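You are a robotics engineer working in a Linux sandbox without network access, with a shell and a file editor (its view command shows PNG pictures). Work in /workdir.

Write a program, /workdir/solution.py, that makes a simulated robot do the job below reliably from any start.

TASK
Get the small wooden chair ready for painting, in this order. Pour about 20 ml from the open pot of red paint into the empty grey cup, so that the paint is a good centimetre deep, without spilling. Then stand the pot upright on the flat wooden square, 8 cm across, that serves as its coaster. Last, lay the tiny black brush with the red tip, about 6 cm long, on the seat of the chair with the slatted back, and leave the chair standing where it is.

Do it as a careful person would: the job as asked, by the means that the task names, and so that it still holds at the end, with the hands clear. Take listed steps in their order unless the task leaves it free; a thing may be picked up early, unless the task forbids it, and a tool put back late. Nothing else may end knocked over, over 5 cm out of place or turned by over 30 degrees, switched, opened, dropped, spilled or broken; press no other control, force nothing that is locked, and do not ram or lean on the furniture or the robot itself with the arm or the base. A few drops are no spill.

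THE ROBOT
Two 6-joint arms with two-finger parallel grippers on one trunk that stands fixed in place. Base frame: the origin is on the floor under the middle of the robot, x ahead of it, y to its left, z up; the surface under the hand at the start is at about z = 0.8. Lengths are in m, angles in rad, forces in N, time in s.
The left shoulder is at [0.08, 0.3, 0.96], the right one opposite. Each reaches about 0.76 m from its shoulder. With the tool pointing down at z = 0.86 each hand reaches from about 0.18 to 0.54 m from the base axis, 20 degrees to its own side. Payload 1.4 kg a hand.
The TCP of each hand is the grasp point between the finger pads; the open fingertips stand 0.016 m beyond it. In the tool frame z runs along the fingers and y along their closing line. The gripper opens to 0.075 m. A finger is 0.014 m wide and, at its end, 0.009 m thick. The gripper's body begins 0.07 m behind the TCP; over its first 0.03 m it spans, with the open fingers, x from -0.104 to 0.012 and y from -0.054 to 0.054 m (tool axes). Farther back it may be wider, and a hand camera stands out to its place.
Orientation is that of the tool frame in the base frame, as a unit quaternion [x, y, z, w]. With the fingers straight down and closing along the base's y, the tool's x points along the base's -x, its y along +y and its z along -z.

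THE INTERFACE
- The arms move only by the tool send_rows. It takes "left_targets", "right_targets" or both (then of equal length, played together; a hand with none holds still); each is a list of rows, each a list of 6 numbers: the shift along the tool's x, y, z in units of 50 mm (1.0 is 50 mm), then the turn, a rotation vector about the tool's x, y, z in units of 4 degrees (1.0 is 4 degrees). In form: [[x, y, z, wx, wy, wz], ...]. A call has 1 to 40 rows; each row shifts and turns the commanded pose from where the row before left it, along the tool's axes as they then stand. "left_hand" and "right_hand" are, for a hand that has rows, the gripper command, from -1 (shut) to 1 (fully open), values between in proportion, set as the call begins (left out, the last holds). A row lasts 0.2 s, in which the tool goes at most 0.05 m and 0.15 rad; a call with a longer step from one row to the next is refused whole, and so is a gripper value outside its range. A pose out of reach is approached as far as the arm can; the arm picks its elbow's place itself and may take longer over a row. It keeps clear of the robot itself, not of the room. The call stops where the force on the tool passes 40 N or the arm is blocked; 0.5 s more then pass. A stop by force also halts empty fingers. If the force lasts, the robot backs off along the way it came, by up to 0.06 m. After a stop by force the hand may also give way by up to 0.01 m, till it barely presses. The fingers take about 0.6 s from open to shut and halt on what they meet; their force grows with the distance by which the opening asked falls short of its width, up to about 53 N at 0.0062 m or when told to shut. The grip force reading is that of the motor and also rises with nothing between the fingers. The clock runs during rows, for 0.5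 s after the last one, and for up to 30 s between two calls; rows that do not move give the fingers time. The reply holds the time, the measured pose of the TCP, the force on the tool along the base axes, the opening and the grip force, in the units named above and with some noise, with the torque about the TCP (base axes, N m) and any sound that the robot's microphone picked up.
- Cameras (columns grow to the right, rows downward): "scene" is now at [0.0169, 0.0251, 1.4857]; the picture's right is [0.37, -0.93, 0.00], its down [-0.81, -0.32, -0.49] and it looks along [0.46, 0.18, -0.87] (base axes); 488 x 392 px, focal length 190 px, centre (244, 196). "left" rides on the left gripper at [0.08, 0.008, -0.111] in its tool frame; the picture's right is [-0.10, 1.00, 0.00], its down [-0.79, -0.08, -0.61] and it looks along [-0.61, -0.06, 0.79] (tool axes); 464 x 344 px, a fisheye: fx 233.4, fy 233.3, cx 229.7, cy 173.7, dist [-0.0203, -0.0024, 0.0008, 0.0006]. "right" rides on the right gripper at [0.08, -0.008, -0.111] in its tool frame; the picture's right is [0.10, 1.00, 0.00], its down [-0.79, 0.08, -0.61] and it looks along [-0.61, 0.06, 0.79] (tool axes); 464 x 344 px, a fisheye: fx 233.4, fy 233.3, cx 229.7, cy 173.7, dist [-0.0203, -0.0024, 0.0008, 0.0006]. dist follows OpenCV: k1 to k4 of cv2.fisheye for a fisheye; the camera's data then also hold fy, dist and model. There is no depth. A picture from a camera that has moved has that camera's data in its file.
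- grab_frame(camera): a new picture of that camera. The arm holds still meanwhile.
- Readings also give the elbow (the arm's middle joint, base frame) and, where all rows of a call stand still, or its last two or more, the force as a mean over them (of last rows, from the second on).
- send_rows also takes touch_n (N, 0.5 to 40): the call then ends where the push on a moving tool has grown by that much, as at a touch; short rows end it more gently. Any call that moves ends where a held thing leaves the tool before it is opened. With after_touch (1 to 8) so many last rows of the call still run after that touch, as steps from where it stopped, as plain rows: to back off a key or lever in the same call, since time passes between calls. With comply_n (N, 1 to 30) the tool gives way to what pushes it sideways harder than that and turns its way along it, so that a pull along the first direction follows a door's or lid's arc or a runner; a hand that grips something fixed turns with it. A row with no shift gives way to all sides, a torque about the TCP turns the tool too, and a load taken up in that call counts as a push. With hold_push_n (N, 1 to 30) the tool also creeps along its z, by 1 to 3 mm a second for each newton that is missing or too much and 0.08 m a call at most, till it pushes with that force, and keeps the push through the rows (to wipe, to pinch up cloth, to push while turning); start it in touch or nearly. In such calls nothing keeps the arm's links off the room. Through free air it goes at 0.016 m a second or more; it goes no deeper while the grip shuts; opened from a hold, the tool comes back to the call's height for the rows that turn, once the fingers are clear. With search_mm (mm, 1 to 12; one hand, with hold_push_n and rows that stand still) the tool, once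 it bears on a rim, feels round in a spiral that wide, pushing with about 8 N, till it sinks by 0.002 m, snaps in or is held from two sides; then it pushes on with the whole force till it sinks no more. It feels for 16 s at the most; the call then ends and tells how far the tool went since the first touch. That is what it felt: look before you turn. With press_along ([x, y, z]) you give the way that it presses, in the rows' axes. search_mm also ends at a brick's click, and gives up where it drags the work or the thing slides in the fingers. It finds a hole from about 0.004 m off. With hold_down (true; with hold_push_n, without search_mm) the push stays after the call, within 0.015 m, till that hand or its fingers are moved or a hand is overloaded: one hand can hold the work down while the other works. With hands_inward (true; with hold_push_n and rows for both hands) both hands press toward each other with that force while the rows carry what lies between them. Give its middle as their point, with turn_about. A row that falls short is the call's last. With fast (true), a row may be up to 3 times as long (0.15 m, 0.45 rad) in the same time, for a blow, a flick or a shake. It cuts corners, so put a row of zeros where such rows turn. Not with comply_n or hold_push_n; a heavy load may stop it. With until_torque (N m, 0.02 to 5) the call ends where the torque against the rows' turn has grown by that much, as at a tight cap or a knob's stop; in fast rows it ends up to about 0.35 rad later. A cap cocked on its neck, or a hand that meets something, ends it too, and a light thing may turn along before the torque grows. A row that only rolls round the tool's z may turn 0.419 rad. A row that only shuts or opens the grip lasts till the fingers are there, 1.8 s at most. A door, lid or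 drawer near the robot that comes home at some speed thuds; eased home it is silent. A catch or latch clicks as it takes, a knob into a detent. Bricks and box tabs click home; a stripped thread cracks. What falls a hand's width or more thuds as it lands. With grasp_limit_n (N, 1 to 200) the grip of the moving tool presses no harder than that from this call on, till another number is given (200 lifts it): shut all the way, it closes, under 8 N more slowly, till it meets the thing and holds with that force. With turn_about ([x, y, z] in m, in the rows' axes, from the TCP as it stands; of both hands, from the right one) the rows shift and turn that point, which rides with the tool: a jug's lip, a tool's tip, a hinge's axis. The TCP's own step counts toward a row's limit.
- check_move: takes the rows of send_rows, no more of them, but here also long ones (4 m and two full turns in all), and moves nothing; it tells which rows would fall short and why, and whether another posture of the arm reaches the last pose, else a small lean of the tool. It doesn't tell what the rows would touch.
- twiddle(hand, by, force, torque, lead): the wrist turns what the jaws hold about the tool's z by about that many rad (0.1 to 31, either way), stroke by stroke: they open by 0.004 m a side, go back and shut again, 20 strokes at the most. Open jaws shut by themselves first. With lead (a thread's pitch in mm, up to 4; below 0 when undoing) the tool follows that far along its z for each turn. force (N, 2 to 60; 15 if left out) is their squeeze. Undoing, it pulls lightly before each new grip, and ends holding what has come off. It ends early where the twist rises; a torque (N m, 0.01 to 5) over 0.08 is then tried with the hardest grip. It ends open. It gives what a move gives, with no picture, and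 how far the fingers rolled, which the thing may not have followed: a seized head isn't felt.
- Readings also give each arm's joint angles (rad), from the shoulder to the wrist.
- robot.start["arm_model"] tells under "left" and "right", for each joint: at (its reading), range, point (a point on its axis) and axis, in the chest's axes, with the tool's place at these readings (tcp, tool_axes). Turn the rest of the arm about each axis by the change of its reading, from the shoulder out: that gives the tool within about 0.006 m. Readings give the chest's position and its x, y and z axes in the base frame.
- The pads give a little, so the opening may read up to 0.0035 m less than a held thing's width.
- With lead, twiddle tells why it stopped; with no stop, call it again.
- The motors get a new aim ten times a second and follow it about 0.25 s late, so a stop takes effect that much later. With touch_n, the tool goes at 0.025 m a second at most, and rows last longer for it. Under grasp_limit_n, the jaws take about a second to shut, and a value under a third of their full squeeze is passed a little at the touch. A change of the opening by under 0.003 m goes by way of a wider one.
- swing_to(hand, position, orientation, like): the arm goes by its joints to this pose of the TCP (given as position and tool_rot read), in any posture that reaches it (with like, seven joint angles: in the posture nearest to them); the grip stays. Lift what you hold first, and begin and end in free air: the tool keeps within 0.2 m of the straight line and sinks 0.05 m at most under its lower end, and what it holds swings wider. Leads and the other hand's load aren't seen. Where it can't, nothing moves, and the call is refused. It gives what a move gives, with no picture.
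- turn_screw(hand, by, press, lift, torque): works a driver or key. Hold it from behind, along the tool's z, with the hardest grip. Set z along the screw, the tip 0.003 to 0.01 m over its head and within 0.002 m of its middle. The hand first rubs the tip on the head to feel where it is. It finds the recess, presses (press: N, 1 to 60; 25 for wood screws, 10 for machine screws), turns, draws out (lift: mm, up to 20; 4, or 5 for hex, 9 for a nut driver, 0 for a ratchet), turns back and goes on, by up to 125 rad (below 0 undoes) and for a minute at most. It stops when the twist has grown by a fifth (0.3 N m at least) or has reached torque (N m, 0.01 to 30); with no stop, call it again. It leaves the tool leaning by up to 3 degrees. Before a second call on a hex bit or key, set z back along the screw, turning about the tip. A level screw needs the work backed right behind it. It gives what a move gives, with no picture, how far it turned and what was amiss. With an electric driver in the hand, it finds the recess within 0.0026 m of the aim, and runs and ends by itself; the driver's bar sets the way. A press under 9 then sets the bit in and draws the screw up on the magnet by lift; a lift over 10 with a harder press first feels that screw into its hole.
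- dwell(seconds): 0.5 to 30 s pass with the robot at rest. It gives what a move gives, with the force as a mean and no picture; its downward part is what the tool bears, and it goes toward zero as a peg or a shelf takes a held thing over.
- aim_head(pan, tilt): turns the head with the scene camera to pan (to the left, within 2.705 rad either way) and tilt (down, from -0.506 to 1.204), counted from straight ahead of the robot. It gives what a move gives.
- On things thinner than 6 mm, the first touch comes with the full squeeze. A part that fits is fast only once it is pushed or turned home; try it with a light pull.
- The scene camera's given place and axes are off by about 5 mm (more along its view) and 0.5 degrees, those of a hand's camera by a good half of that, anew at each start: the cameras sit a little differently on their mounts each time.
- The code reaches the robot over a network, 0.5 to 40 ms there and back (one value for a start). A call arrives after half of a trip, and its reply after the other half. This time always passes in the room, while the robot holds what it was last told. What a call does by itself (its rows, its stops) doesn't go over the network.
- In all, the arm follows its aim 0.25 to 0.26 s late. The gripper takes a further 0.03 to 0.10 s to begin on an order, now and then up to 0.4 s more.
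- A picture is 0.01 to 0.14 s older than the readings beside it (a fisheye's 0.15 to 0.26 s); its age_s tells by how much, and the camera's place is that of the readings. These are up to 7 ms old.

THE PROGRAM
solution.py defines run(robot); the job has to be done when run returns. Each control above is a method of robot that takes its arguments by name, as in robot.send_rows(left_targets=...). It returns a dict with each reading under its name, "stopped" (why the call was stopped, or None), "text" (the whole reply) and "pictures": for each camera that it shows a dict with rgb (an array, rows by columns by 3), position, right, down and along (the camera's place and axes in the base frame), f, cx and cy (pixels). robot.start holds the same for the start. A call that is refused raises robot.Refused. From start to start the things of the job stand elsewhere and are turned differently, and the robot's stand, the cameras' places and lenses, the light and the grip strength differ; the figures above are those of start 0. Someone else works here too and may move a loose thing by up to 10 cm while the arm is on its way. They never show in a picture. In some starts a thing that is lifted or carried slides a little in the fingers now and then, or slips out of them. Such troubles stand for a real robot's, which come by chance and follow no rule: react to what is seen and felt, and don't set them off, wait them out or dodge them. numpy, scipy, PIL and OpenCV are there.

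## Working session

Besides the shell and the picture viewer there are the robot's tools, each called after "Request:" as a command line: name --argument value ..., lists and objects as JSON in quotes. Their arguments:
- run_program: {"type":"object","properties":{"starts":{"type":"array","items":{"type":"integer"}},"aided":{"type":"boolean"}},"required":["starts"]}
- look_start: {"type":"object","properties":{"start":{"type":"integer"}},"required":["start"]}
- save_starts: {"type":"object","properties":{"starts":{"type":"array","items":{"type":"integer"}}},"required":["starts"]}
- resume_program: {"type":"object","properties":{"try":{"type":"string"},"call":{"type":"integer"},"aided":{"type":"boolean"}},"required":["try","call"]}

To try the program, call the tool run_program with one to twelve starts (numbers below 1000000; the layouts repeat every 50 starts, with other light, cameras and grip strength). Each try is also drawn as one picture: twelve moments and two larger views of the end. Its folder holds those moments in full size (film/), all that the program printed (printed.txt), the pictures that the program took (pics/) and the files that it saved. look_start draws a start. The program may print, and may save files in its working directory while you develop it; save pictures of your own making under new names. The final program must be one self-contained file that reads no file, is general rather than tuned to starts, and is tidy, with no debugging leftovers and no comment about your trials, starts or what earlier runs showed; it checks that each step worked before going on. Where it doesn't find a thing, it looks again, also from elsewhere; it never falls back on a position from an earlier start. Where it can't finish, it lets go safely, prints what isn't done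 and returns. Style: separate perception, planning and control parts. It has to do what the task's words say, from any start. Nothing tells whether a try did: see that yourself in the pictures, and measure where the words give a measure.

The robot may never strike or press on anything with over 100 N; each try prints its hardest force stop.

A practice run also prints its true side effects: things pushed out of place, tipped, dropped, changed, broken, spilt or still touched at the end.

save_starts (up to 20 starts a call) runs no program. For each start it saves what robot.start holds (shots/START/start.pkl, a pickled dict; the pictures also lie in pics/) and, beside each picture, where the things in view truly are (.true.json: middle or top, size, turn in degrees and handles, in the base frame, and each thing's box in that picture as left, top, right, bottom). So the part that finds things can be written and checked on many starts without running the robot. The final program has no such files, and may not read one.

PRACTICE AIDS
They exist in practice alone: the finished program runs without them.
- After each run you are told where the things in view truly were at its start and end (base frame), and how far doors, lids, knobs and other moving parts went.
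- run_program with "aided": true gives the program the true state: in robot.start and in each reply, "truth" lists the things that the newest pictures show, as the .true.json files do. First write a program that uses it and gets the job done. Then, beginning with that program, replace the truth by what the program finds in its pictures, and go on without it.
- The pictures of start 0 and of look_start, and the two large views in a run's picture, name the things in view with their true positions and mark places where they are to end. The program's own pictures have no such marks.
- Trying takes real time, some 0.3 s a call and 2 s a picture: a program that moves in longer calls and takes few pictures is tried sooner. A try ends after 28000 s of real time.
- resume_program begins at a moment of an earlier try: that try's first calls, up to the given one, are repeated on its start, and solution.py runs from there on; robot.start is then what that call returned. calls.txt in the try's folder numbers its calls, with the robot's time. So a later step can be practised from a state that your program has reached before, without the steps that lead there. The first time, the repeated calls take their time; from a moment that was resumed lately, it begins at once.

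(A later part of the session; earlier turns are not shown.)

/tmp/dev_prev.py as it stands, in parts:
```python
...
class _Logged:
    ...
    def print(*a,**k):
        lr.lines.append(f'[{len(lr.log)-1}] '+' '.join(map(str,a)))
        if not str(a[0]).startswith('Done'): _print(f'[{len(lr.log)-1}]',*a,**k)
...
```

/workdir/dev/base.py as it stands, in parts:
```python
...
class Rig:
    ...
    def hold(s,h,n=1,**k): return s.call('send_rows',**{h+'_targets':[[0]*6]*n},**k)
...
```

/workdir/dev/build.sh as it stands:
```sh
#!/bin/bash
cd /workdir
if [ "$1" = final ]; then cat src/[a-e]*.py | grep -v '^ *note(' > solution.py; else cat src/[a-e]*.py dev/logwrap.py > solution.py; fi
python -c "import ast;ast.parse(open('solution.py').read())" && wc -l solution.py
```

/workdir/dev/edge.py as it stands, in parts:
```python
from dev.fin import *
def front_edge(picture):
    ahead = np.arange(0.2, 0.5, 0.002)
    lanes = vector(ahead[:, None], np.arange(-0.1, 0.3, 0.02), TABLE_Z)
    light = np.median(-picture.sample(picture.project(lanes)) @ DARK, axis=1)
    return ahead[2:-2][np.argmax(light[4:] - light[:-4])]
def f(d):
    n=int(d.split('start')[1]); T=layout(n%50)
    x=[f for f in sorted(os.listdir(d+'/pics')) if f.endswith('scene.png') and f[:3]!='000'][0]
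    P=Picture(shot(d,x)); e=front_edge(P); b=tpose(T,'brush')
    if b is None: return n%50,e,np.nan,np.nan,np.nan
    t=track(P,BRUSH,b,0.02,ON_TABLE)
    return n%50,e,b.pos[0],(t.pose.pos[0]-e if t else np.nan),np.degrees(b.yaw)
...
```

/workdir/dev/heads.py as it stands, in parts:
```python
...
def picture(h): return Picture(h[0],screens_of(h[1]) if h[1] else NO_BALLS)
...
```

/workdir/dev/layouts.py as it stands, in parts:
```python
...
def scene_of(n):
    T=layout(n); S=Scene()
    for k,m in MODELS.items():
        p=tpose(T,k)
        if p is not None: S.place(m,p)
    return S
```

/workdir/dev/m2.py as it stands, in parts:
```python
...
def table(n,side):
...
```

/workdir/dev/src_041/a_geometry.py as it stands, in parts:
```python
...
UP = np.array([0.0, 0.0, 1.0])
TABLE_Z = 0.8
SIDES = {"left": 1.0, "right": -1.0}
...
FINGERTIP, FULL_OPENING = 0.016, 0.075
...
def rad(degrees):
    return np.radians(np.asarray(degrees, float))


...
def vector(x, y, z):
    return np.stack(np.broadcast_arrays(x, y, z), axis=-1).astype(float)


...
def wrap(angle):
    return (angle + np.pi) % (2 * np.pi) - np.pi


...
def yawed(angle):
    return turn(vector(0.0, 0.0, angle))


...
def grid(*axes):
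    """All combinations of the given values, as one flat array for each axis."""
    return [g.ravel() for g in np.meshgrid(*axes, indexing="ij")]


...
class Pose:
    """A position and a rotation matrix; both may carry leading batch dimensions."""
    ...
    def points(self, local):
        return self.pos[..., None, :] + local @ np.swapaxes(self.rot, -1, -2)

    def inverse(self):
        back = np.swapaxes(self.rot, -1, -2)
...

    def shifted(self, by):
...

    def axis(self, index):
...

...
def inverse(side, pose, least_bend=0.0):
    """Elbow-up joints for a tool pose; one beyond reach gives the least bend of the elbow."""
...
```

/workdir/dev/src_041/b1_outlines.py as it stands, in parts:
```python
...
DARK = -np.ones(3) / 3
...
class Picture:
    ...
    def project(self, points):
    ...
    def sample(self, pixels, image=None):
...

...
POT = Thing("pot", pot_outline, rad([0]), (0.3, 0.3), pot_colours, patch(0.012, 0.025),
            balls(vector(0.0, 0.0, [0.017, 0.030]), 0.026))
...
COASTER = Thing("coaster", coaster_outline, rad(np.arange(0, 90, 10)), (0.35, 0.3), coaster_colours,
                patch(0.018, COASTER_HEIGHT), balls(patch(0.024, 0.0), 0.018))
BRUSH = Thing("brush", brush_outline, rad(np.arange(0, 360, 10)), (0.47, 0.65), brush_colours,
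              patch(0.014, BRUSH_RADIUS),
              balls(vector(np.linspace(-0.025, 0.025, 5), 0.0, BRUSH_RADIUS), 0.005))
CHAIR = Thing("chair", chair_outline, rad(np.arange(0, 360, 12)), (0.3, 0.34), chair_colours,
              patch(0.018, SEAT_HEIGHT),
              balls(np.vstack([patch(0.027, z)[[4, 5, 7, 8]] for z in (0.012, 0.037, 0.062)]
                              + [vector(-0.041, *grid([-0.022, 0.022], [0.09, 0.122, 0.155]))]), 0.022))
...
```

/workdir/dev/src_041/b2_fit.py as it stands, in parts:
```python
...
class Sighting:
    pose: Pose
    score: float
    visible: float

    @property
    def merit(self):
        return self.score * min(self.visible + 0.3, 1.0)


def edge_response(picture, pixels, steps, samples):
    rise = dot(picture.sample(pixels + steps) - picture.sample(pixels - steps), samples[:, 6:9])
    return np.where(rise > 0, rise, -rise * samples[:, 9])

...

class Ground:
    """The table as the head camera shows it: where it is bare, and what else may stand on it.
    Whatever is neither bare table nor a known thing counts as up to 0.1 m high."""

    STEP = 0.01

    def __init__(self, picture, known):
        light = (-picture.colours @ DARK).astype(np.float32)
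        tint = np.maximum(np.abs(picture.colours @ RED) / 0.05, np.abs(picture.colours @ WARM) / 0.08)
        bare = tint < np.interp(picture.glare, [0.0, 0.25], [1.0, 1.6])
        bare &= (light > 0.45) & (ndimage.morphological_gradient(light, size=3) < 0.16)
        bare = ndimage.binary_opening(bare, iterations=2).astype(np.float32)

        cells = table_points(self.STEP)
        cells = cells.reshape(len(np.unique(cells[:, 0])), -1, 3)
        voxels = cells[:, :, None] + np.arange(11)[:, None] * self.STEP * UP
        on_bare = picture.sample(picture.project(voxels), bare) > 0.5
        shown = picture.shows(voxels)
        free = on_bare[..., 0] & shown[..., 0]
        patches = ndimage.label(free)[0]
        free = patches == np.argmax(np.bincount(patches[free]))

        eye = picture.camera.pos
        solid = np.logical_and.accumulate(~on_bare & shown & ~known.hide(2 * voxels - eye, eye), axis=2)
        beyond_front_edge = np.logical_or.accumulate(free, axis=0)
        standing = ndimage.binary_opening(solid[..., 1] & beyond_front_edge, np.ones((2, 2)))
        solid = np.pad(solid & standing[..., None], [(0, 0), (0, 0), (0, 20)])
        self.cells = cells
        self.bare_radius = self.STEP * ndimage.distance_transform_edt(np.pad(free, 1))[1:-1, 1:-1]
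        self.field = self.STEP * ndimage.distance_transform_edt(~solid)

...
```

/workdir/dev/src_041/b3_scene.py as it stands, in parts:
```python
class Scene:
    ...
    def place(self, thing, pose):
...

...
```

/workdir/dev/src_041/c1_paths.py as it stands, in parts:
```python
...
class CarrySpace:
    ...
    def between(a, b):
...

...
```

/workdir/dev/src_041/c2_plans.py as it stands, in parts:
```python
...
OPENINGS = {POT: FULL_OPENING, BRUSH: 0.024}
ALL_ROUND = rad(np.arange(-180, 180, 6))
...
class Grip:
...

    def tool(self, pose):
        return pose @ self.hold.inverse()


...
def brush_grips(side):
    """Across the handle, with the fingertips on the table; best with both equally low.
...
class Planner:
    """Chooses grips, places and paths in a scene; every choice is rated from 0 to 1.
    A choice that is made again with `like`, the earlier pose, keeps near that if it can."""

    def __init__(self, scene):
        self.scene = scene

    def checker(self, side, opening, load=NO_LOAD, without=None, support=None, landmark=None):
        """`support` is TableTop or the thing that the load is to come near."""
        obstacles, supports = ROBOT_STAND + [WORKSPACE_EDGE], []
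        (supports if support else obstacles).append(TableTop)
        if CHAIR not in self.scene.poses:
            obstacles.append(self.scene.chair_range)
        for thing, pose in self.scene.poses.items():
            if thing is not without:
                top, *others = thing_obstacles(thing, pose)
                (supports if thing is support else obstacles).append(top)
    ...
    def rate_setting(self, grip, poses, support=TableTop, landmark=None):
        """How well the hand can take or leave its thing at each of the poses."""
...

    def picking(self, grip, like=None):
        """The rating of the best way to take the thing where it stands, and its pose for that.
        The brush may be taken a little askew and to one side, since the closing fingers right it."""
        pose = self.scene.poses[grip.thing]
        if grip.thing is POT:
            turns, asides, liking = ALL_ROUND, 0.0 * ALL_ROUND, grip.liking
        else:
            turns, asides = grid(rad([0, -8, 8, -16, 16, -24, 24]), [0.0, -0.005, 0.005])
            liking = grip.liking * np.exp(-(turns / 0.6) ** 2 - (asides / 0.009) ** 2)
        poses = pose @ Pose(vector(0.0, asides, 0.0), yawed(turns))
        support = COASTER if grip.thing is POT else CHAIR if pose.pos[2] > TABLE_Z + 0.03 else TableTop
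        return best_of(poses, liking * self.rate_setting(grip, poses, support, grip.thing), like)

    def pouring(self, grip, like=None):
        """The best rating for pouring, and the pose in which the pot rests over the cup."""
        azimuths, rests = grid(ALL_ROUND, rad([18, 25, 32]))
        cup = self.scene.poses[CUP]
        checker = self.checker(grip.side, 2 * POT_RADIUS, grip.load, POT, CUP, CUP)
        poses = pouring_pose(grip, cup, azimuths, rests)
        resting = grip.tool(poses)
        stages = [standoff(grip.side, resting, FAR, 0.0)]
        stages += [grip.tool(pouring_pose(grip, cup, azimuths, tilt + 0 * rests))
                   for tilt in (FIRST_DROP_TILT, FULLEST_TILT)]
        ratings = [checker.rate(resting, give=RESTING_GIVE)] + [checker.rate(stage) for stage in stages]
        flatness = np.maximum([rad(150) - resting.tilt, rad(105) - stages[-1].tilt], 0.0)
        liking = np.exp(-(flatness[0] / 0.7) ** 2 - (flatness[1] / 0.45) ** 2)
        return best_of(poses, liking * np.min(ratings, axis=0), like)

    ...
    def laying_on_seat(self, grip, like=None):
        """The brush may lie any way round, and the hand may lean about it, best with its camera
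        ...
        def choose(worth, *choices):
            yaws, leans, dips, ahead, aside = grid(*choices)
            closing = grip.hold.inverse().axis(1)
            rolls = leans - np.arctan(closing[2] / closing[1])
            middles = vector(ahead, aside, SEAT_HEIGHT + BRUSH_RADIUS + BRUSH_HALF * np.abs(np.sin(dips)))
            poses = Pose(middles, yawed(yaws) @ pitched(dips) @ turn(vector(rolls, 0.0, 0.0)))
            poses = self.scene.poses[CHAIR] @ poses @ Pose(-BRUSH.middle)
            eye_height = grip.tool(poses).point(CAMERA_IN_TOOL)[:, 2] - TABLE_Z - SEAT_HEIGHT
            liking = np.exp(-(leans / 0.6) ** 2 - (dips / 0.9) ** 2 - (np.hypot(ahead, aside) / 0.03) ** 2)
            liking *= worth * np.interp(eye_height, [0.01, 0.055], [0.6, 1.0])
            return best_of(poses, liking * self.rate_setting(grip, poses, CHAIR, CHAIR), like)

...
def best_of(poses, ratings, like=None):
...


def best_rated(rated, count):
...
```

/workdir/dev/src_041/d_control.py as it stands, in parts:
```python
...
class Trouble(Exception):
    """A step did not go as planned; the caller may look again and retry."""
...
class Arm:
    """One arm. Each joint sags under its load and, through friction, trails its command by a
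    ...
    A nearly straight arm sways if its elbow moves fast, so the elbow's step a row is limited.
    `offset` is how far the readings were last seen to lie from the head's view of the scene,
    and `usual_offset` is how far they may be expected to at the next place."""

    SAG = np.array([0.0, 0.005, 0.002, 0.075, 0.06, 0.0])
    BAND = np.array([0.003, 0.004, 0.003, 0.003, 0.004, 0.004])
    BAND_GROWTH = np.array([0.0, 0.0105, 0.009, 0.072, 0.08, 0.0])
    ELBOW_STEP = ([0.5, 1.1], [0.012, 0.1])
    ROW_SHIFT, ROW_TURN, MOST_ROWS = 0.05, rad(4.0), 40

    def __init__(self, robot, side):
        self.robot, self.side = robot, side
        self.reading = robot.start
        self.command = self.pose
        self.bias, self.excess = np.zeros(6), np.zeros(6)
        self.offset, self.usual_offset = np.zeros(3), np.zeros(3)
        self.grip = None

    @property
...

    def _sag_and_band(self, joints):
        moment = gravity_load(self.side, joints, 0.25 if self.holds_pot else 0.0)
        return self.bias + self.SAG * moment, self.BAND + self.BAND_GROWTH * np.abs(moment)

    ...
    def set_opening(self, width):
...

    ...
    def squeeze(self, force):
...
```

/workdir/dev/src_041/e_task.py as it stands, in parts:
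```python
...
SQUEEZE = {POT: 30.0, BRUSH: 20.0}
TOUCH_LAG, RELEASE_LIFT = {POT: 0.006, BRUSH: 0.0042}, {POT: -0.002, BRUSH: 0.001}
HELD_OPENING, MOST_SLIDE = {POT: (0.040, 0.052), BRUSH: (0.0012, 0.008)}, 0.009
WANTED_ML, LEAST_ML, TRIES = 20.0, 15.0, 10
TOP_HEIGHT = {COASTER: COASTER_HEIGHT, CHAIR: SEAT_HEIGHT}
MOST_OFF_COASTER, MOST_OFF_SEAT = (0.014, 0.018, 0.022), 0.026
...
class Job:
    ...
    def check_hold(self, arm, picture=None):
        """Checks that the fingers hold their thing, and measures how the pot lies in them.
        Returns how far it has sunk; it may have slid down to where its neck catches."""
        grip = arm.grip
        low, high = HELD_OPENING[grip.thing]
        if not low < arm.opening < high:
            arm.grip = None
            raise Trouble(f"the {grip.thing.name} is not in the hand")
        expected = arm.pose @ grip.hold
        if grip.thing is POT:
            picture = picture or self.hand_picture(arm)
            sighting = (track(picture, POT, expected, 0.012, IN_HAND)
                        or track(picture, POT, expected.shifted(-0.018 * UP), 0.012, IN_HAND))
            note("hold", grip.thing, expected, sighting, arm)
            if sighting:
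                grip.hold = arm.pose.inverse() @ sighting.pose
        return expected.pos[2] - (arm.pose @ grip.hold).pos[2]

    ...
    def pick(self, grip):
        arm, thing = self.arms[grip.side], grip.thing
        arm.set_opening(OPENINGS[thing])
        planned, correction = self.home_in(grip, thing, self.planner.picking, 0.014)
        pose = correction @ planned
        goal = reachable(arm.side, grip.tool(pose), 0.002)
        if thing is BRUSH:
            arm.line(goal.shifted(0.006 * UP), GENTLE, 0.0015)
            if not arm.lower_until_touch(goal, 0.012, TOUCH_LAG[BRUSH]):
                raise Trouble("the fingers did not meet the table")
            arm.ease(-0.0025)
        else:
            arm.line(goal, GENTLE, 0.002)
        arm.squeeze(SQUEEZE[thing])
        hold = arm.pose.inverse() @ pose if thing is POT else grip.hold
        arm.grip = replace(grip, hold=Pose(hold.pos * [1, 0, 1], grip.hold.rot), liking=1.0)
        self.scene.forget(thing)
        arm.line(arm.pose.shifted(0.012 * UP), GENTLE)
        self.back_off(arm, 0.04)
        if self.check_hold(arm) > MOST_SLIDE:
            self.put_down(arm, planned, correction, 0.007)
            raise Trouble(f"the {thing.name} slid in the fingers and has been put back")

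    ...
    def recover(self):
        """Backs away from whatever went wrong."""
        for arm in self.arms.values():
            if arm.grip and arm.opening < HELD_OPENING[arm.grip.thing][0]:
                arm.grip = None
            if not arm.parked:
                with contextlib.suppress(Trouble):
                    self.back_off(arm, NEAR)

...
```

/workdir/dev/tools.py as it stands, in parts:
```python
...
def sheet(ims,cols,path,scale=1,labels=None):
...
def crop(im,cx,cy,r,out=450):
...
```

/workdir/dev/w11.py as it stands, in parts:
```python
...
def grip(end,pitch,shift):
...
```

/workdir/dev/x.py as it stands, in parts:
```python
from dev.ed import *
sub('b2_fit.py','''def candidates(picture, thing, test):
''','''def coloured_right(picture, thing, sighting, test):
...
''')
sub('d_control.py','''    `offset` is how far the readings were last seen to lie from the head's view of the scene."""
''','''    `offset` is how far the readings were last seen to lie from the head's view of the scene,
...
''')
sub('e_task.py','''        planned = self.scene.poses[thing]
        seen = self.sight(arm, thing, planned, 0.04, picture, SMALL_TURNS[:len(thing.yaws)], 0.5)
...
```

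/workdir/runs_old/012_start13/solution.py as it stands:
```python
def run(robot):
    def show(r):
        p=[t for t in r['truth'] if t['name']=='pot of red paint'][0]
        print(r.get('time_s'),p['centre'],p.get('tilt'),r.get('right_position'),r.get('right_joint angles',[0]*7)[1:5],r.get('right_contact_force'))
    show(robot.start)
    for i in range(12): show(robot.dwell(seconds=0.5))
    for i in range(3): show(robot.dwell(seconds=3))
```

```bash
cd /workdir && export OMP_NUM_THREADS=1 OPENBLAS_NUM_THREADS=1 && python - <<'E'
from dev.ed import sub,between
sub('b2_fit.py','''class Ground:
    """The table as the head camera shows it: where it is bare, and what else may stand on it.
''','''def front_edge(picture):
    """How far ahead of the robot the table's bright top begins."""
    ahead = np.arange(0.2, 0.5, 0.002)
    lanes = vector(ahead[:, None], np.arange(-0.1, 0.3, 0.02), TABLE_Z)
    light = np.median(-picture.sample(picture.project(lanes)) @ DARK, axis=1)
    return ahead[2:-2][np.argmax(light[4:] - light[:-4])]


class Ground:
    """The table as the head camera shows it: where it begins and is bare, and what else may stand on it.
''')
sub('b2_fit.py','''        self.cells = cells
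''','''        self.cells, self.front = cells, front_edge(picture)
''')
sub('c2_plans.py','''    def tool(self, pose):
''','''    @property
    def slope(self):
        """How steeply the fingers' closing line runs across the thing."""
        closing = self.hold.inverse().axis(1)
        return np.arctan(closing[2] / closing[1])

    def tool(self, pose):
''')
sub('c2_plans.py','''            closing = grip.hold.inverse().axis(1)
            rolls = leans - np.arctan(closing[2] / closing[1])
''','''            rolls = leans - grip.slope
''')
sub('c2_plans.py','''    A choice that is made again with `like`, the earlier pose, keeps near that if it can."""

    def __init__(self, scene):
        self.scene = scene
''','''    A choice that is made again with `like`, the earlier pose, keeps near that if it can.
    `missed` holds the grips with which the fingers failed to close on their thing."""

    def __init__(self, scene):
        self.scene = scene
        self.missed = []
''')
between('c2_plans.py','    def picking(','    def pouring(','''    def footing(self, grip, poses):
        """How well the open fingertips stand on the table. One that goes down beyond its edge
        catches on it as the jaws close, unless it is the higher of the two."""
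        tips = grip.tool(poses).points(vector(0.0, np.array([-0.5, 0.5]) * OPENINGS[BRUSH], FINGERTIP))
        raised = tips[..., 2] - tips[..., 2].min(axis=-1, keepdims=True)
        inside = (tips[..., 0] - self.scene.ground.front + 1.5 * raised).min(axis=-1)
        return np.interp(inside, [0.002, 0.011], [0.15, 1.0])

    def picking(self, grip, like=None):
        """The rating of the best way to take the thing where it stands, and its pose for that.
        The brush may be taken a little askew and to one side, since the closing fingers right it."""
        pose = self.scene.poses[grip.thing]
        if grip.thing is POT:
            poses, liking, support = pose @ Pose(vector(0.0, 0.0 * ALL_ROUND, 0.0), yawed(ALL_ROUND)), 1.0, COASTER
        else:
            turns, asides = grid(rad([0, -8, 8, -16, 16, -24, 24]), [0.0, -0.005, 0.005])
            poses = pose @ Pose(vector(0.0, asides, 0.0), yawed(turns))
            misses = sum(other.thing is BRUSH and abs(other.slope - grip.slope) < rad(2) for other in self.missed)
            liking = np.exp(-(turns / 0.6) ** 2 - (asides / 0.009) ** 2) * self.footing(grip, poses) * 0.6 ** misses
            support = CHAIR if pose.pos[2] > TABLE_Z + 0.03 else TableTop
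        return best_of(poses, grip.liking * liking * self.rate_setting(grip, poses, support, grip.thing), like)

''')
sub('e_task.py','''        arm.squeeze(SQUEEZE[thing])
''','''        arm.squeeze(SQUEEZE[thing])
        if not arm.closed_on(thing):
            self.planner.missed.append(grip)
            arm.set_opening(OPENINGS[thing])
            raise Trouble(f"the fingers did not close on the {thing.name}")
''')
sub('e_task.py','''        low, high = HELD_OPENING[grip.thing]
        if not low < arm.opening < high:
''','''        if not arm.closed_on(grip.thing):
''')
sub('e_task.py','''            if arm.grip and arm.opening < HELD_OPENING[arm.grip.thing][0]:
''','''            if arm.grip and arm.opening < Arm.HELD_OPENING[arm.grip.thing][0]:
''')
sub('e_task.py','''HELD_OPENING, MOST_SLIDE = {POT: (0.040, 0.052), BRUSH: (0.0012, 0.008)}, 0.009
WANTED_ML, LEAST_ML, TRIES = 20.0, 15.0, 10
''','''WANTED_ML, LEAST_ML, MOST_SLIDE, TRIES = 20.0, 15.0, 0.009, 10
''')
sub('d_control.py','''    ROW_SHIFT, ROW_TURN, MOST_ROWS = 0.05, rad(4.0), 40
''','''    ROW_SHIFT, ROW_TURN, MOST_ROWS = 0.05, rad(4.0), 40
    HELD_OPENING = {POT: (0.040, 0.052), BRUSH: (0.0012, 0.008)}
''')
sub('d_control.py','''    def _sag_and_band(''','''    def closed_on(self, thing):
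        narrowest, widest = self.HELD_OPENING[thing]
        return narrowest < self.opening < widest

    def _sag_and_band(''')
E
dev/build.sh; awk 'length>120' src/*.py; cat > dev/w12.py <<'E'
from dev.layouts import *
from types import SimpleNamespace as NS
class G0(NS):
    def __bool__(s): return False
for n,gap in ((19,.0135),(19,.008),(19,.018),(5,.022),(6,.0195),(18,.023),(27,.027)):
    S=scene_of(n); S.place(POT,S.poses[COASTER].shifted(.009*UP)); b=S.poses[BRUSH]; S.ground=G0(front=b.pos[0]-gap); pl=Planner(S)
    out=[]
    for k in range(3):
        tk=best_rated([(pl.picking(g)[0],g) for side in SIDES for g in brush_grips(side)],6)
        r,a,g=max(((a*pl.laying_on_seat(g)[0],a,g) for a,g in tk),key=lambda x:x[0]); p=pl.picking(g)[1]
        tips=g.tool(p).points(vector(0.0,[-.012,.012],FINGERTIP)); i=np.argmin(tips[:,0])
        out.append('%s r%.2f pick%.2f turn%.0f outer in %.1f up %.1f'%(g.side[0],r,a,np.degrees(wrap(p.yaw-b.yaw)),(tips[i,0]-S.ground.front)*1000,(tips[i,2]-tips[1-i,2])*1000)); pl.missed.append(g)
    print(n,gap,' | '.join(out))
E
python -m dev.w12
```

```text
2190 solution.py
19 0.0135 l r0.17 pick0.29 turn16 outer in 6.8 up 0.0 | l r0.15 pick0.25 turn8 outer in 6.4 up -2.9 | r r0.13 pick0.29 turn-8 outer in 6.2 up 2.9
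19 0.008 l r0.07 pick0.12 turn24 outer in 2.1 up 2.9 | l r0.07 pick0.13 turn0 outer in -4.3 up 0.0 | l r0.05 pick0.09 turn0 outer in -4.2 up -2.9
19 0.018 l r0.30 pick0.57 turn8 outer in 10.8 up 0.0 | l r0.25 pick0.43 turn8 outer in 10.9 up -2.9 | l r0.19 pick0.33 turn24 outer in 7.1 up 2.9
5 0.022 l r0.50 pick0.94 turn0 outer in 11.2 up 0.0 | l r0.34 pick0.64 turn0 outer in 11.2 up -2.9 | l r0.32 pick0.58 turn0 outer in 11.2 up 2.9
6 0.0195 l r0.52 pick0.96 turn0 outer in 12.9 up 0.0 | l r0.35 pick0.65 turn0 outer in 12.9 up -2.9 | l r0.35 pick0.65 turn0 outer in 12.9 up 2.9
18 0.023 l r0.50 pick0.94 turn0 outer in 13.3 up 0.0 | l r0.34 pick0.64 turn0 outer in 13.4 up 2.9 | l r0.34 pick0.64 turn0 outer in 13.4 up -2.9
27 0.027 l r0.50 pick0.94 turn0 outer in 14.7 up 0.0 | l r0.34 pick0.64 turn0 outer in 14.8 up -2.9 | l r0.34 pick0.64 turn0 outer in 14.8 up 2.9
```

```bash
cd /workdir && dev/build.sh && printf '\nJob.pour = lambda self: None\nJob.stand_pot = lambda self: None\n' >> solution.py
```

```text
2190 solution.py
```

Request:
run_program --starts '[619,669,719,769]' --aided true

```text
start 619: the program ran to its end; ended at 155 s after 44 calls; force stops 0; side effects: none; picture: runs/043_start619/film.png
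truly, at the start (base frame, m): pot of red paint middle [0.546, -0.081, 0.823], turned 70.0 degrees; paint mixing cup middle [0.477, 0.004, 0.823], turned -25.0 degrees; seat blank middle [0.532, -0.293, 0.804], turned -114.0 degrees; stubby brush middle [0.302, 0.18, 0.802], turned 80.0 degrees; small wooden chair middle [0.401, 0.22, 0.885], turned -127.0 degrees; rinsing glass middle [0.615, 0.305, 0.846], turned 180.0 degrees; lid of the green paint middle [0.62, 0.195, 0.845], turned 180.0 degrees; pot of green paint middle [0.62, 0.195, 0.823], turned 180.0 degrees; model table middle [0.66, 0.425, 0.85], turned 172.0 degrees; lid of the blue paint middle [0.7, 0.195, 0.845], turned 180.0 degrees; pot of blue paint middle [0.7, 0.195, 0.823], turned 180.0 degrees; lid of the red paint middle [0.65, 0.1, 0.806], turned -180.0 degrees; red art brush middle [0.775, 0.265, 0.805], turned 3.0 degrees; blue art brush middle [0.78, 0.305, 0.805], turned -3.0 degrees; model stool middle [0.83, 0.39, 0.837], turned -168.0 degrees; beeswax block middle [0.625, 0.64, 0.811], turned -85.0 degrees
truly, at the end (base frame, m): pot of red paint middle [0.546, -0.081, 0.823], turned 70.0 degrees; paint mixing cup middle [0.477, 0.004, 0.823], turned -25.0 degrees; seat blank middle [0.532, -0.293, 0.804], turned -114.0 degrees; stubby brush middle [0.415, 0.207, 0.873], turned 83.0 degrees; small wooden chair middle [0.401, 0.22, 0.885], turned -127.0 degrees

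start 669: the program ran to its end; ended at 158 s after 46 calls; force stops 0; side effects: none; picture: runs/043_start669/film.png
truly, at the start (base frame, m): pot of red paint middle [0.546, -0.081, 0.823], turned 70.0 degrees; paint mixing cup middle [0.477, 0.004, 0.823], turned -25.0 degrees; seat blank middle [0.532, -0.293, 0.804], turned -114.0 degrees; stubby brush middle [0.302, 0.18, 0.802], turned 80.0 degrees; small wooden chair middle [0.401, 0.22, 0.885], turned -127.0 degrees; rinsing glass middle [0.615, 0.305, 0.846], turned 180.0 degrees; lid of the green paint middle [0.62, 0.195, 0.845], turned 180.0 degrees; pot of green paint middle [0.62, 0.195, 0.823], turned 180.0 degrees; model table middle [0.66, 0.425, 0.85], turned 172.0 degrees; lid of the blue paint middle [0.7, 0.195, 0.845], turned 180.0 degrees; pot of blue paint middle [0.7, 0.195, 0.823], turned 180.0 degrees; lid of the red paint middle [0.65, 0.1, 0.806], turned -180.0 degrees; red art brush middle [0.775, 0.265, 0.805], turned 3.0 degrees; blue art brush middle [0.78, 0.305, 0.805], turned -3.0 degrees; model stool middle [0.83, 0.39, 0.837], turned -168.0 degrees; beeswax block middle [0.625, 0.64, 0.811], turned -85.0 degrees
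truly, at the end (base frame, m): pot of red paint middle [0.546, -0.081, 0.823], turned 70.0 degrees; paint mixing cup middle [0.477, 0.004, 0.823], turned -25.0 degrees; seat blank middle [0.532, -0.293, 0.804], turned -114.0 degrees; stubby brush middle [0.416, 0.208, 0.873], turned 83.0 degrees; small wooden chair middle [0.401, 0.22, 0.885], turned -127.0 degrees

start 719: the program ran to its end; ended at 153 s after 45 calls; force stops 0; side effects: none; picture: runs/043_start719/film.png
truly, at the start (base frame, m): pot of red paint middle [0.546, -0.081, 0.823], turned 70.0 degrees; paint mixing cup middle [0.477, 0.004, 0.823], turned -25.0 degrees; seat blank middle [0.532, -0.293, 0.804], turned -114.0 degrees; stubby brush middle [0.302, 0.18, 0.802], turned 80.0 degrees; small wooden chair middle [0.401, 0.22, 0.885], turned -127.0 degrees; rinsing glass middle [0.615, 0.305, 0.846], turned 180.0 degrees; lid of the green paint middle [0.62, 0.195, 0.845], turned 180.0 degrees; pot of green paint middle [0.62, 0.195, 0.823], turned 180.0 degrees; model table middle [0.66, 0.425, 0.85], turned 172.0 degrees; lid of the blue paint middle [0.7, 0.195, 0.845], turned 180.0 degrees; pot of blue paint middle [0.7, 0.195, 0.823], turned 180.0 degrees; lid of the red paint middle [0.65, 0.1, 0.806], turned -180.0 degrees; red art brush middle [0.775, 0.265, 0.805], turned 3.0 degrees; blue art brush middle [0.78, 0.305, 0.805], turned -3.0 degrees; model stool middle [0.83, 0.39, 0.837], turned -168.0 degrees; stirring stick middle [0.83, 0.145, 0.802], turned -4.0 degrees
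truly, at the end (base frame, m): pot of red paint middle [0.546, -0.081, 0.823], turned 70.0 degrees; paint mixing cup middle [0.477, 0.004, 0.823], turned -25.0 degrees; seat blank middle [0.532, -0.293, 0.804], turned -114.0 degrees; stubby brush middle [0.416, 0.207, 0.873], turned 84.0 degrees; small wooden chair middle [0.401, 0.22, 0.885], turned -127.0 degrees

start 769: the program ran to its end; ended at 162 s after 46 calls; force stops 0; side effects: none; picture: runs/043_start769/film.png
truly, at the start (base frame, m): pot of red paint middle [0.546, -0.081, 0.823], turned 70.0 degrees; paint mixing cup middle [0.477, 0.004, 0.823], turned -25.0 degrees; seat blank middle [0.532, -0.293, 0.804], turned -114.0 degrees; stubby brush middle [0.302, 0.18, 0.802], turned 80.0 degrees; small wooden chair middle [0.401, 0.22, 0.885], turned -127.0 degrees; rinsing glass middle [0.615, 0.305, 0.846], turned 180.0 degrees; lid of the green paint middle [0.62, 0.195, 0.845], turned 180.0 degrees; pot of green paint middle [0.62, 0.195, 0.823], turned 180.0 degrees; model table middle [0.66, 0.425, 0.85], turned 172.0 degrees; lid of the blue paint middle [0.7, 0.195, 0.845], turned 180.0 degrees; pot of blue paint middle [0.7, 0.195, 0.823], turned 180.0 degrees; lid of the red paint middle [0.65, 0.1, 0.806], turned -180.0 degrees; red art brush middle [0.775, 0.265, 0.805], turned 3.0 degrees; blue art brush middle [0.78, 0.305, 0.805], turned -3.0 degrees; model stool middle [0.83, 0.39, 0.837], turned -168.0 degrees; beeswax block middle [0.625, 0.64, 0.811], turned -85.0 degrees
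truly, at the end (base frame, m): pot of red paint middle [0.546, -0.081, 0.823], turned 70.0 degrees; paint mixing cup middle [0.477, 0.004, 0.823], turned -25.0 degrees; seat blank middle [0.532, -0.293, 0.804], turned -114.0 degrees; stubby brush middle [0.415, 0.208, 0.873], turned 83.0 degrees; small wooden chair middle [0.401, 0.22, 0.885], turned -127.0 degrees
```

```bash
cd /workdir && python -m dev.sum 043; grep -h -E "plan|sight brush" runs/043_start619/notes.txt | cut -c1-120
```

```text
== 043_start619 [10] brush left p10 l0 | [37] touch [0.,-0.6,3.8] | [44] on seat [11.6,-0.8,73.6] | cpu 68
== 043_start669 [10] brush left p10 l0 | [39] touch [0.,1.,0.4] | [46] on seat [11.4,-0.3,68.8] | cpu 67
== 043_start719 [10] brush left p10 l0 | [38] touch [0.,0.3,3.9] | [45] on seat [12.2,-0.5,73.3] | cpu 69
== 043_start769 [10] brush left p10 l0 | [39] touch [0.3,0.6,-0.8] | [46] on seat [11.7,-0.8,70.5] | cpu 70
[11] plan 0.3
[13] sight brush 0.96 vis 1.00 d[-14.9,0.6,-3.9] r[0.1,-0.,4.9] w23.6
[13] plan 0.3
[15] sight brush 0.95 vis 1.00 d[4.1,1.3,-1.9] r[0.,-0.,0.2] w23.6
[17] sight brush 0.89 vis 1.00 d[1.7,1.,0.8] r[-0.2,0.,-0.3] w23.6
[26] plan 0.6
[28] plan 0.6
[41] sight brush 0.74 vis 1.00 d[-2.7,-3.4,-4.5] r[0.3,-0.1,-0.8] w17.5
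```

```bash
cd /workdir && printf 'Planner.footing = lambda s,g,p: 1.0\n' >> solution.py && ls runs/042_start619/film runs/042_start619/pics | head -24 | tr '\n' ' ' && python - <<'E'
from dev.tools import *
T=[];L=[]
for d in ('runs/042_start619','runs/041_start619'):
  for f in sorted(glob.glob(d+'/film/*'))[2:8] if '042' in d else sorted(glob.glob(d+'/film/*'))[0:6]:
    im=np.array(Image.open(f).convert('RGB')); k=im.shape[1]/488
    T.append(crop(im,285*k,285*k,55*k,210)); L.append(d[5:8]+' '+f.split('_')[-1][:-4])
sheet(T,6,'pics/b.png',labels=L)
E
```

```text
runs/042_start619/film: 00_0s.png 01_40s.png 02_85s.png 03_104s.png 04_126s.png 05_159s.png 06_205s.png 07_258s.png 08_288s.png 09_353s.png 10_406s.png 11_464s.png  runs/042_start619/pics: 129_scene.json 129_scene.png 132_left.json 132_left.png 138_left.json 138_left.png 140_left.json 140_left.png 142_left.json 
```

View /workdir/pics/b.png

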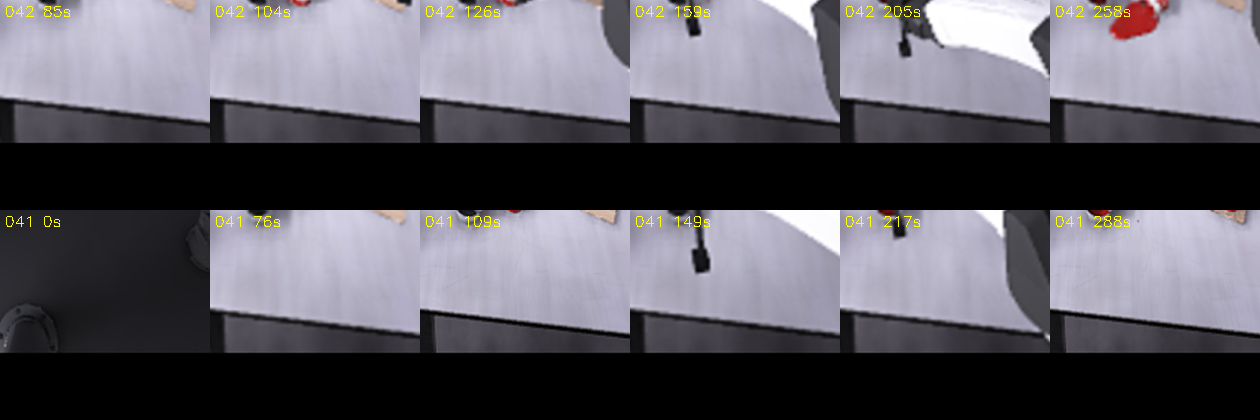

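Request:
run_program --starts '[619]' --aided true

```text
start 619: the program ran to its end; ended at 255 s after 86 calls; force stops 0; side effects: none; picture: runs/044_start619/film.png
truly, at the start (base frame, m): pot of red paint middle [0.546, -0.081, 0.823], turned 70.0 degrees; paint mixing cup middle [0.477, 0.004, 0.823], turned -25.0 degrees; seat blank middle [0.532, -0.293, 0.804], turned -114.0 degrees; stubby brush middle [0.302, 0.18, 0.802], turned 80.0 degrees; small wooden chair middle [0.401, 0.22, 0.885], turned -127.0 degrees; rinsing glass middle [0.615, 0.305, 0.846], turned 180.0 degrees; lid of the green paint middle [0.62, 0.195, 0.845], turned 180.0 degrees; pot of green paint middle [0.62, 0.195, 0.823], turned 180.0 degrees; model table middle [0.66, 0.425, 0.85], turned 172.0 degrees; lid of the blue paint middle [0.7, 0.195, 0.845], turned 180.0 degrees; pot of blue paint middle [0.7, 0.195, 0.823], turned 180.0 degrees; lid of the red paint middle [0.65, 0.1, 0.806], turned -180.0 degrees; red art brush middle [0.775, 0.265, 0.805], turned 3.0 degrees; blue art brush middle [0.78, 0.305, 0.805], turned -3.0 degrees; model stool middle [0.83, 0.39, 0.837], turned -168.0 degrees; beeswax block middle [0.625, 0.64, 0.811], turned -85.0 degrees
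truly, at the end (base frame, m): pot of red paint middle [0.546, -0.081, 0.823], turned 70.0 degrees; paint mixing cup middle [0.477, 0.004, 0.823], turned -25.0 degrees; seat blank middle [0.532, -0.293, 0.804], turned -114.0 degrees; stubby brush middle [0.413, 0.211, 0.873], turned -155.0 degrees; small wooden chair middle [0.401, 0.219, 0.885], turned -127.0 degrees
[27] Trying again: the fingers did not close on the brush.
[47] Trying again: the fingers did not close on the brush.
```

```bash
cd /workdir && cat dev/build.sh && dev/build.sh final && python dev/unused.py; awk 'length>120' solution.py | head; grep -n -i "note(\|debug\|truth\|open(\|pickle\|savez\|imwrite" solution.py | head; wc solution.py; ls runs | tail -8
```

```text
#!/bin/bash
cd /workdir
if [ "$1" = final ]; then cat src/[a-e]*.py | grep -v '^ *note(' > solution.py; else cat src/[a-e]*.py dev/logwrap.py > solution.py; fi
python -c "import ast;ast.parse(open('solution.py').read())" && wc -l solution.py
2131 solution.py
unused def run
  2131  11833 102377 solution.py
041_start821
041_start923
042_start619
043_start619
043_start669
043_start719
043_start769
044_start619
```

```bash
cd /workdir && diff dev/final_041.py solution.py
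```

```text
806a807,814
> def front_edge(picture):
>     """How far ahead of the robot the table's bright top begins."""
>     ahead = np.arange(0.2, 0.5, 0.002)
>     lanes = vector(ahead[:, None], np.arange(-0.1, 0.3, 0.02), TABLE_Z)
>     light = np.median(-picture.sample(picture.project(lanes)) @ DARK, axis=1)
>     return ahead[2:-2][np.argmax(light[4:] - light[:-4])]
> 
> 
808c816
<     """The table as the head camera shows it: where it is bare, and what else may stand on it.
---
>     """The table as the head camera shows it: where it begins and is bare, and what else may stand on it.
834c842
<         self.cells = cells
---
>         self.cells, self.front = cells, front_edge(picture)
1224a1233,1238
>     @property
>     def slope(self):
>         """How steeply the fingers' closing line runs across the thing."""
>         closing = self.hold.inverse().axis(1)
>         return np.arctan(closing[2] / closing[1])
> 
1296c1310,1311
<     A choice that is made again with `like`, the earlier pose, keeps near that if it can."""
---
>     A choice that is made again with `like`, the earlier pose, keeps near that if it can.
>     `missed` holds the grips with which the fingers failed to close on their thing."""
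1299a1315
>         self.missed = []
1344a1361,1368
>     def footing(self, grip, poses):
>         """How well the open fingertips stand on the table. One that goes down beyond its edge
>         catches on it as the jaws close, unless it is the higher of the two."""
>         tips = grip.tool(poses).points(vector(0.0, np.array([-0.5, 0.5]) * OPENINGS[BRUSH], FINGERTIP))
>         raised = tips[..., 2] - tips[..., 2].min(axis=-1, keepdims=True)
>         inside = (tips[..., 0] - self.scene.ground.front + 1.5 * raised).min(axis=-1)
>         return np.interp(inside, [0.002, 0.011], [0.15, 1.0])
> 
1350c1374
<             turns, asides, liking = ALL_ROUND, 0.0 * ALL_ROUND, grip.liking
---
>             poses, liking, support = pose @ Pose(vector(0.0, 0.0 * ALL_ROUND, 0.0), yawed(ALL_ROUND)), 1.0, COASTER
1353,1356c1377,1381
<             liking = grip.liking * np.exp(-(turns / 0.6) ** 2 - (asides / 0.009) ** 2)
<         poses = pose @ Pose(vector(0.0, asides, 0.0), yawed(turns))
<         support = COASTER if grip.thing is POT else CHAIR if pose.pos[2] > TABLE_Z + 0.03 else TableTop
<         return best_of(poses, liking * self.rate_setting(grip, poses, support, grip.thing), like)
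---
>             poses = pose @ Pose(vector(0.0, asides, 0.0), yawed(turns))
>             misses = sum(other.thing is BRUSH and abs(other.slope - grip.slope) < rad(2) for other in self.missed)
>             liking = np.exp(-(turns / 0.6) ** 2 - (asides / 0.009) ** 2) * self.footing(grip, poses) * 0.6 ** misses
>             support = CHAIR if pose.pos[2] > TABLE_Z + 0.03 else TableTop
>         return best_of(poses, grip.liking * liking * self.rate_setting(grip, poses, support, grip.thing), like)
1388,1389c1413
<             closing = grip.hold.inverse().axis(1)
<             rolls = leans - np.arctan(closing[2] / closing[1])
---
>             rolls = leans - grip.slope
1489a1514
>     HELD_OPENING = {POT: (0.040, 0.052), BRUSH: (0.0012, 0.008)}
1527a1553,1556
>     def closed_on(self, thing):
>         narrowest, widest = self.HELD_OPENING[thing]
>         return narrowest < self.opening < widest
> 
1646,1647c1675
< HELD_OPENING, MOST_SLIDE = {POT: (0.040, 0.052), BRUSH: (0.0012, 0.008)}, 0.009
< WANTED_ML, LEAST_ML, TRIES = 20.0, 15.0, 10
---
> WANTED_ML, LEAST_ML, MOST_SLIDE, TRIES = 20.0, 15.0, 0.009, 10
1785,1786c1813
<         low, high = HELD_OPENING[grip.thing]
<         if not low < arm.opening < high:
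---
>         if not arm.closed_on(grip.thing):
1906a1934,1937
>         if not arm.closed_on(thing):
>             self.planner.missed.append(grip)
>             arm.set_opening(OPENINGS[thing])
>             raise Trouble(f"the fingers did not close on the {thing.name}")
2072c2103
<             if arm.grip and arm.opening < HELD_OPENING[arm.grip.thing][0]:
---
>             if arm.grip and arm.opening < Arm.HELD_OPENING[arm.grip.thing][0]:
```

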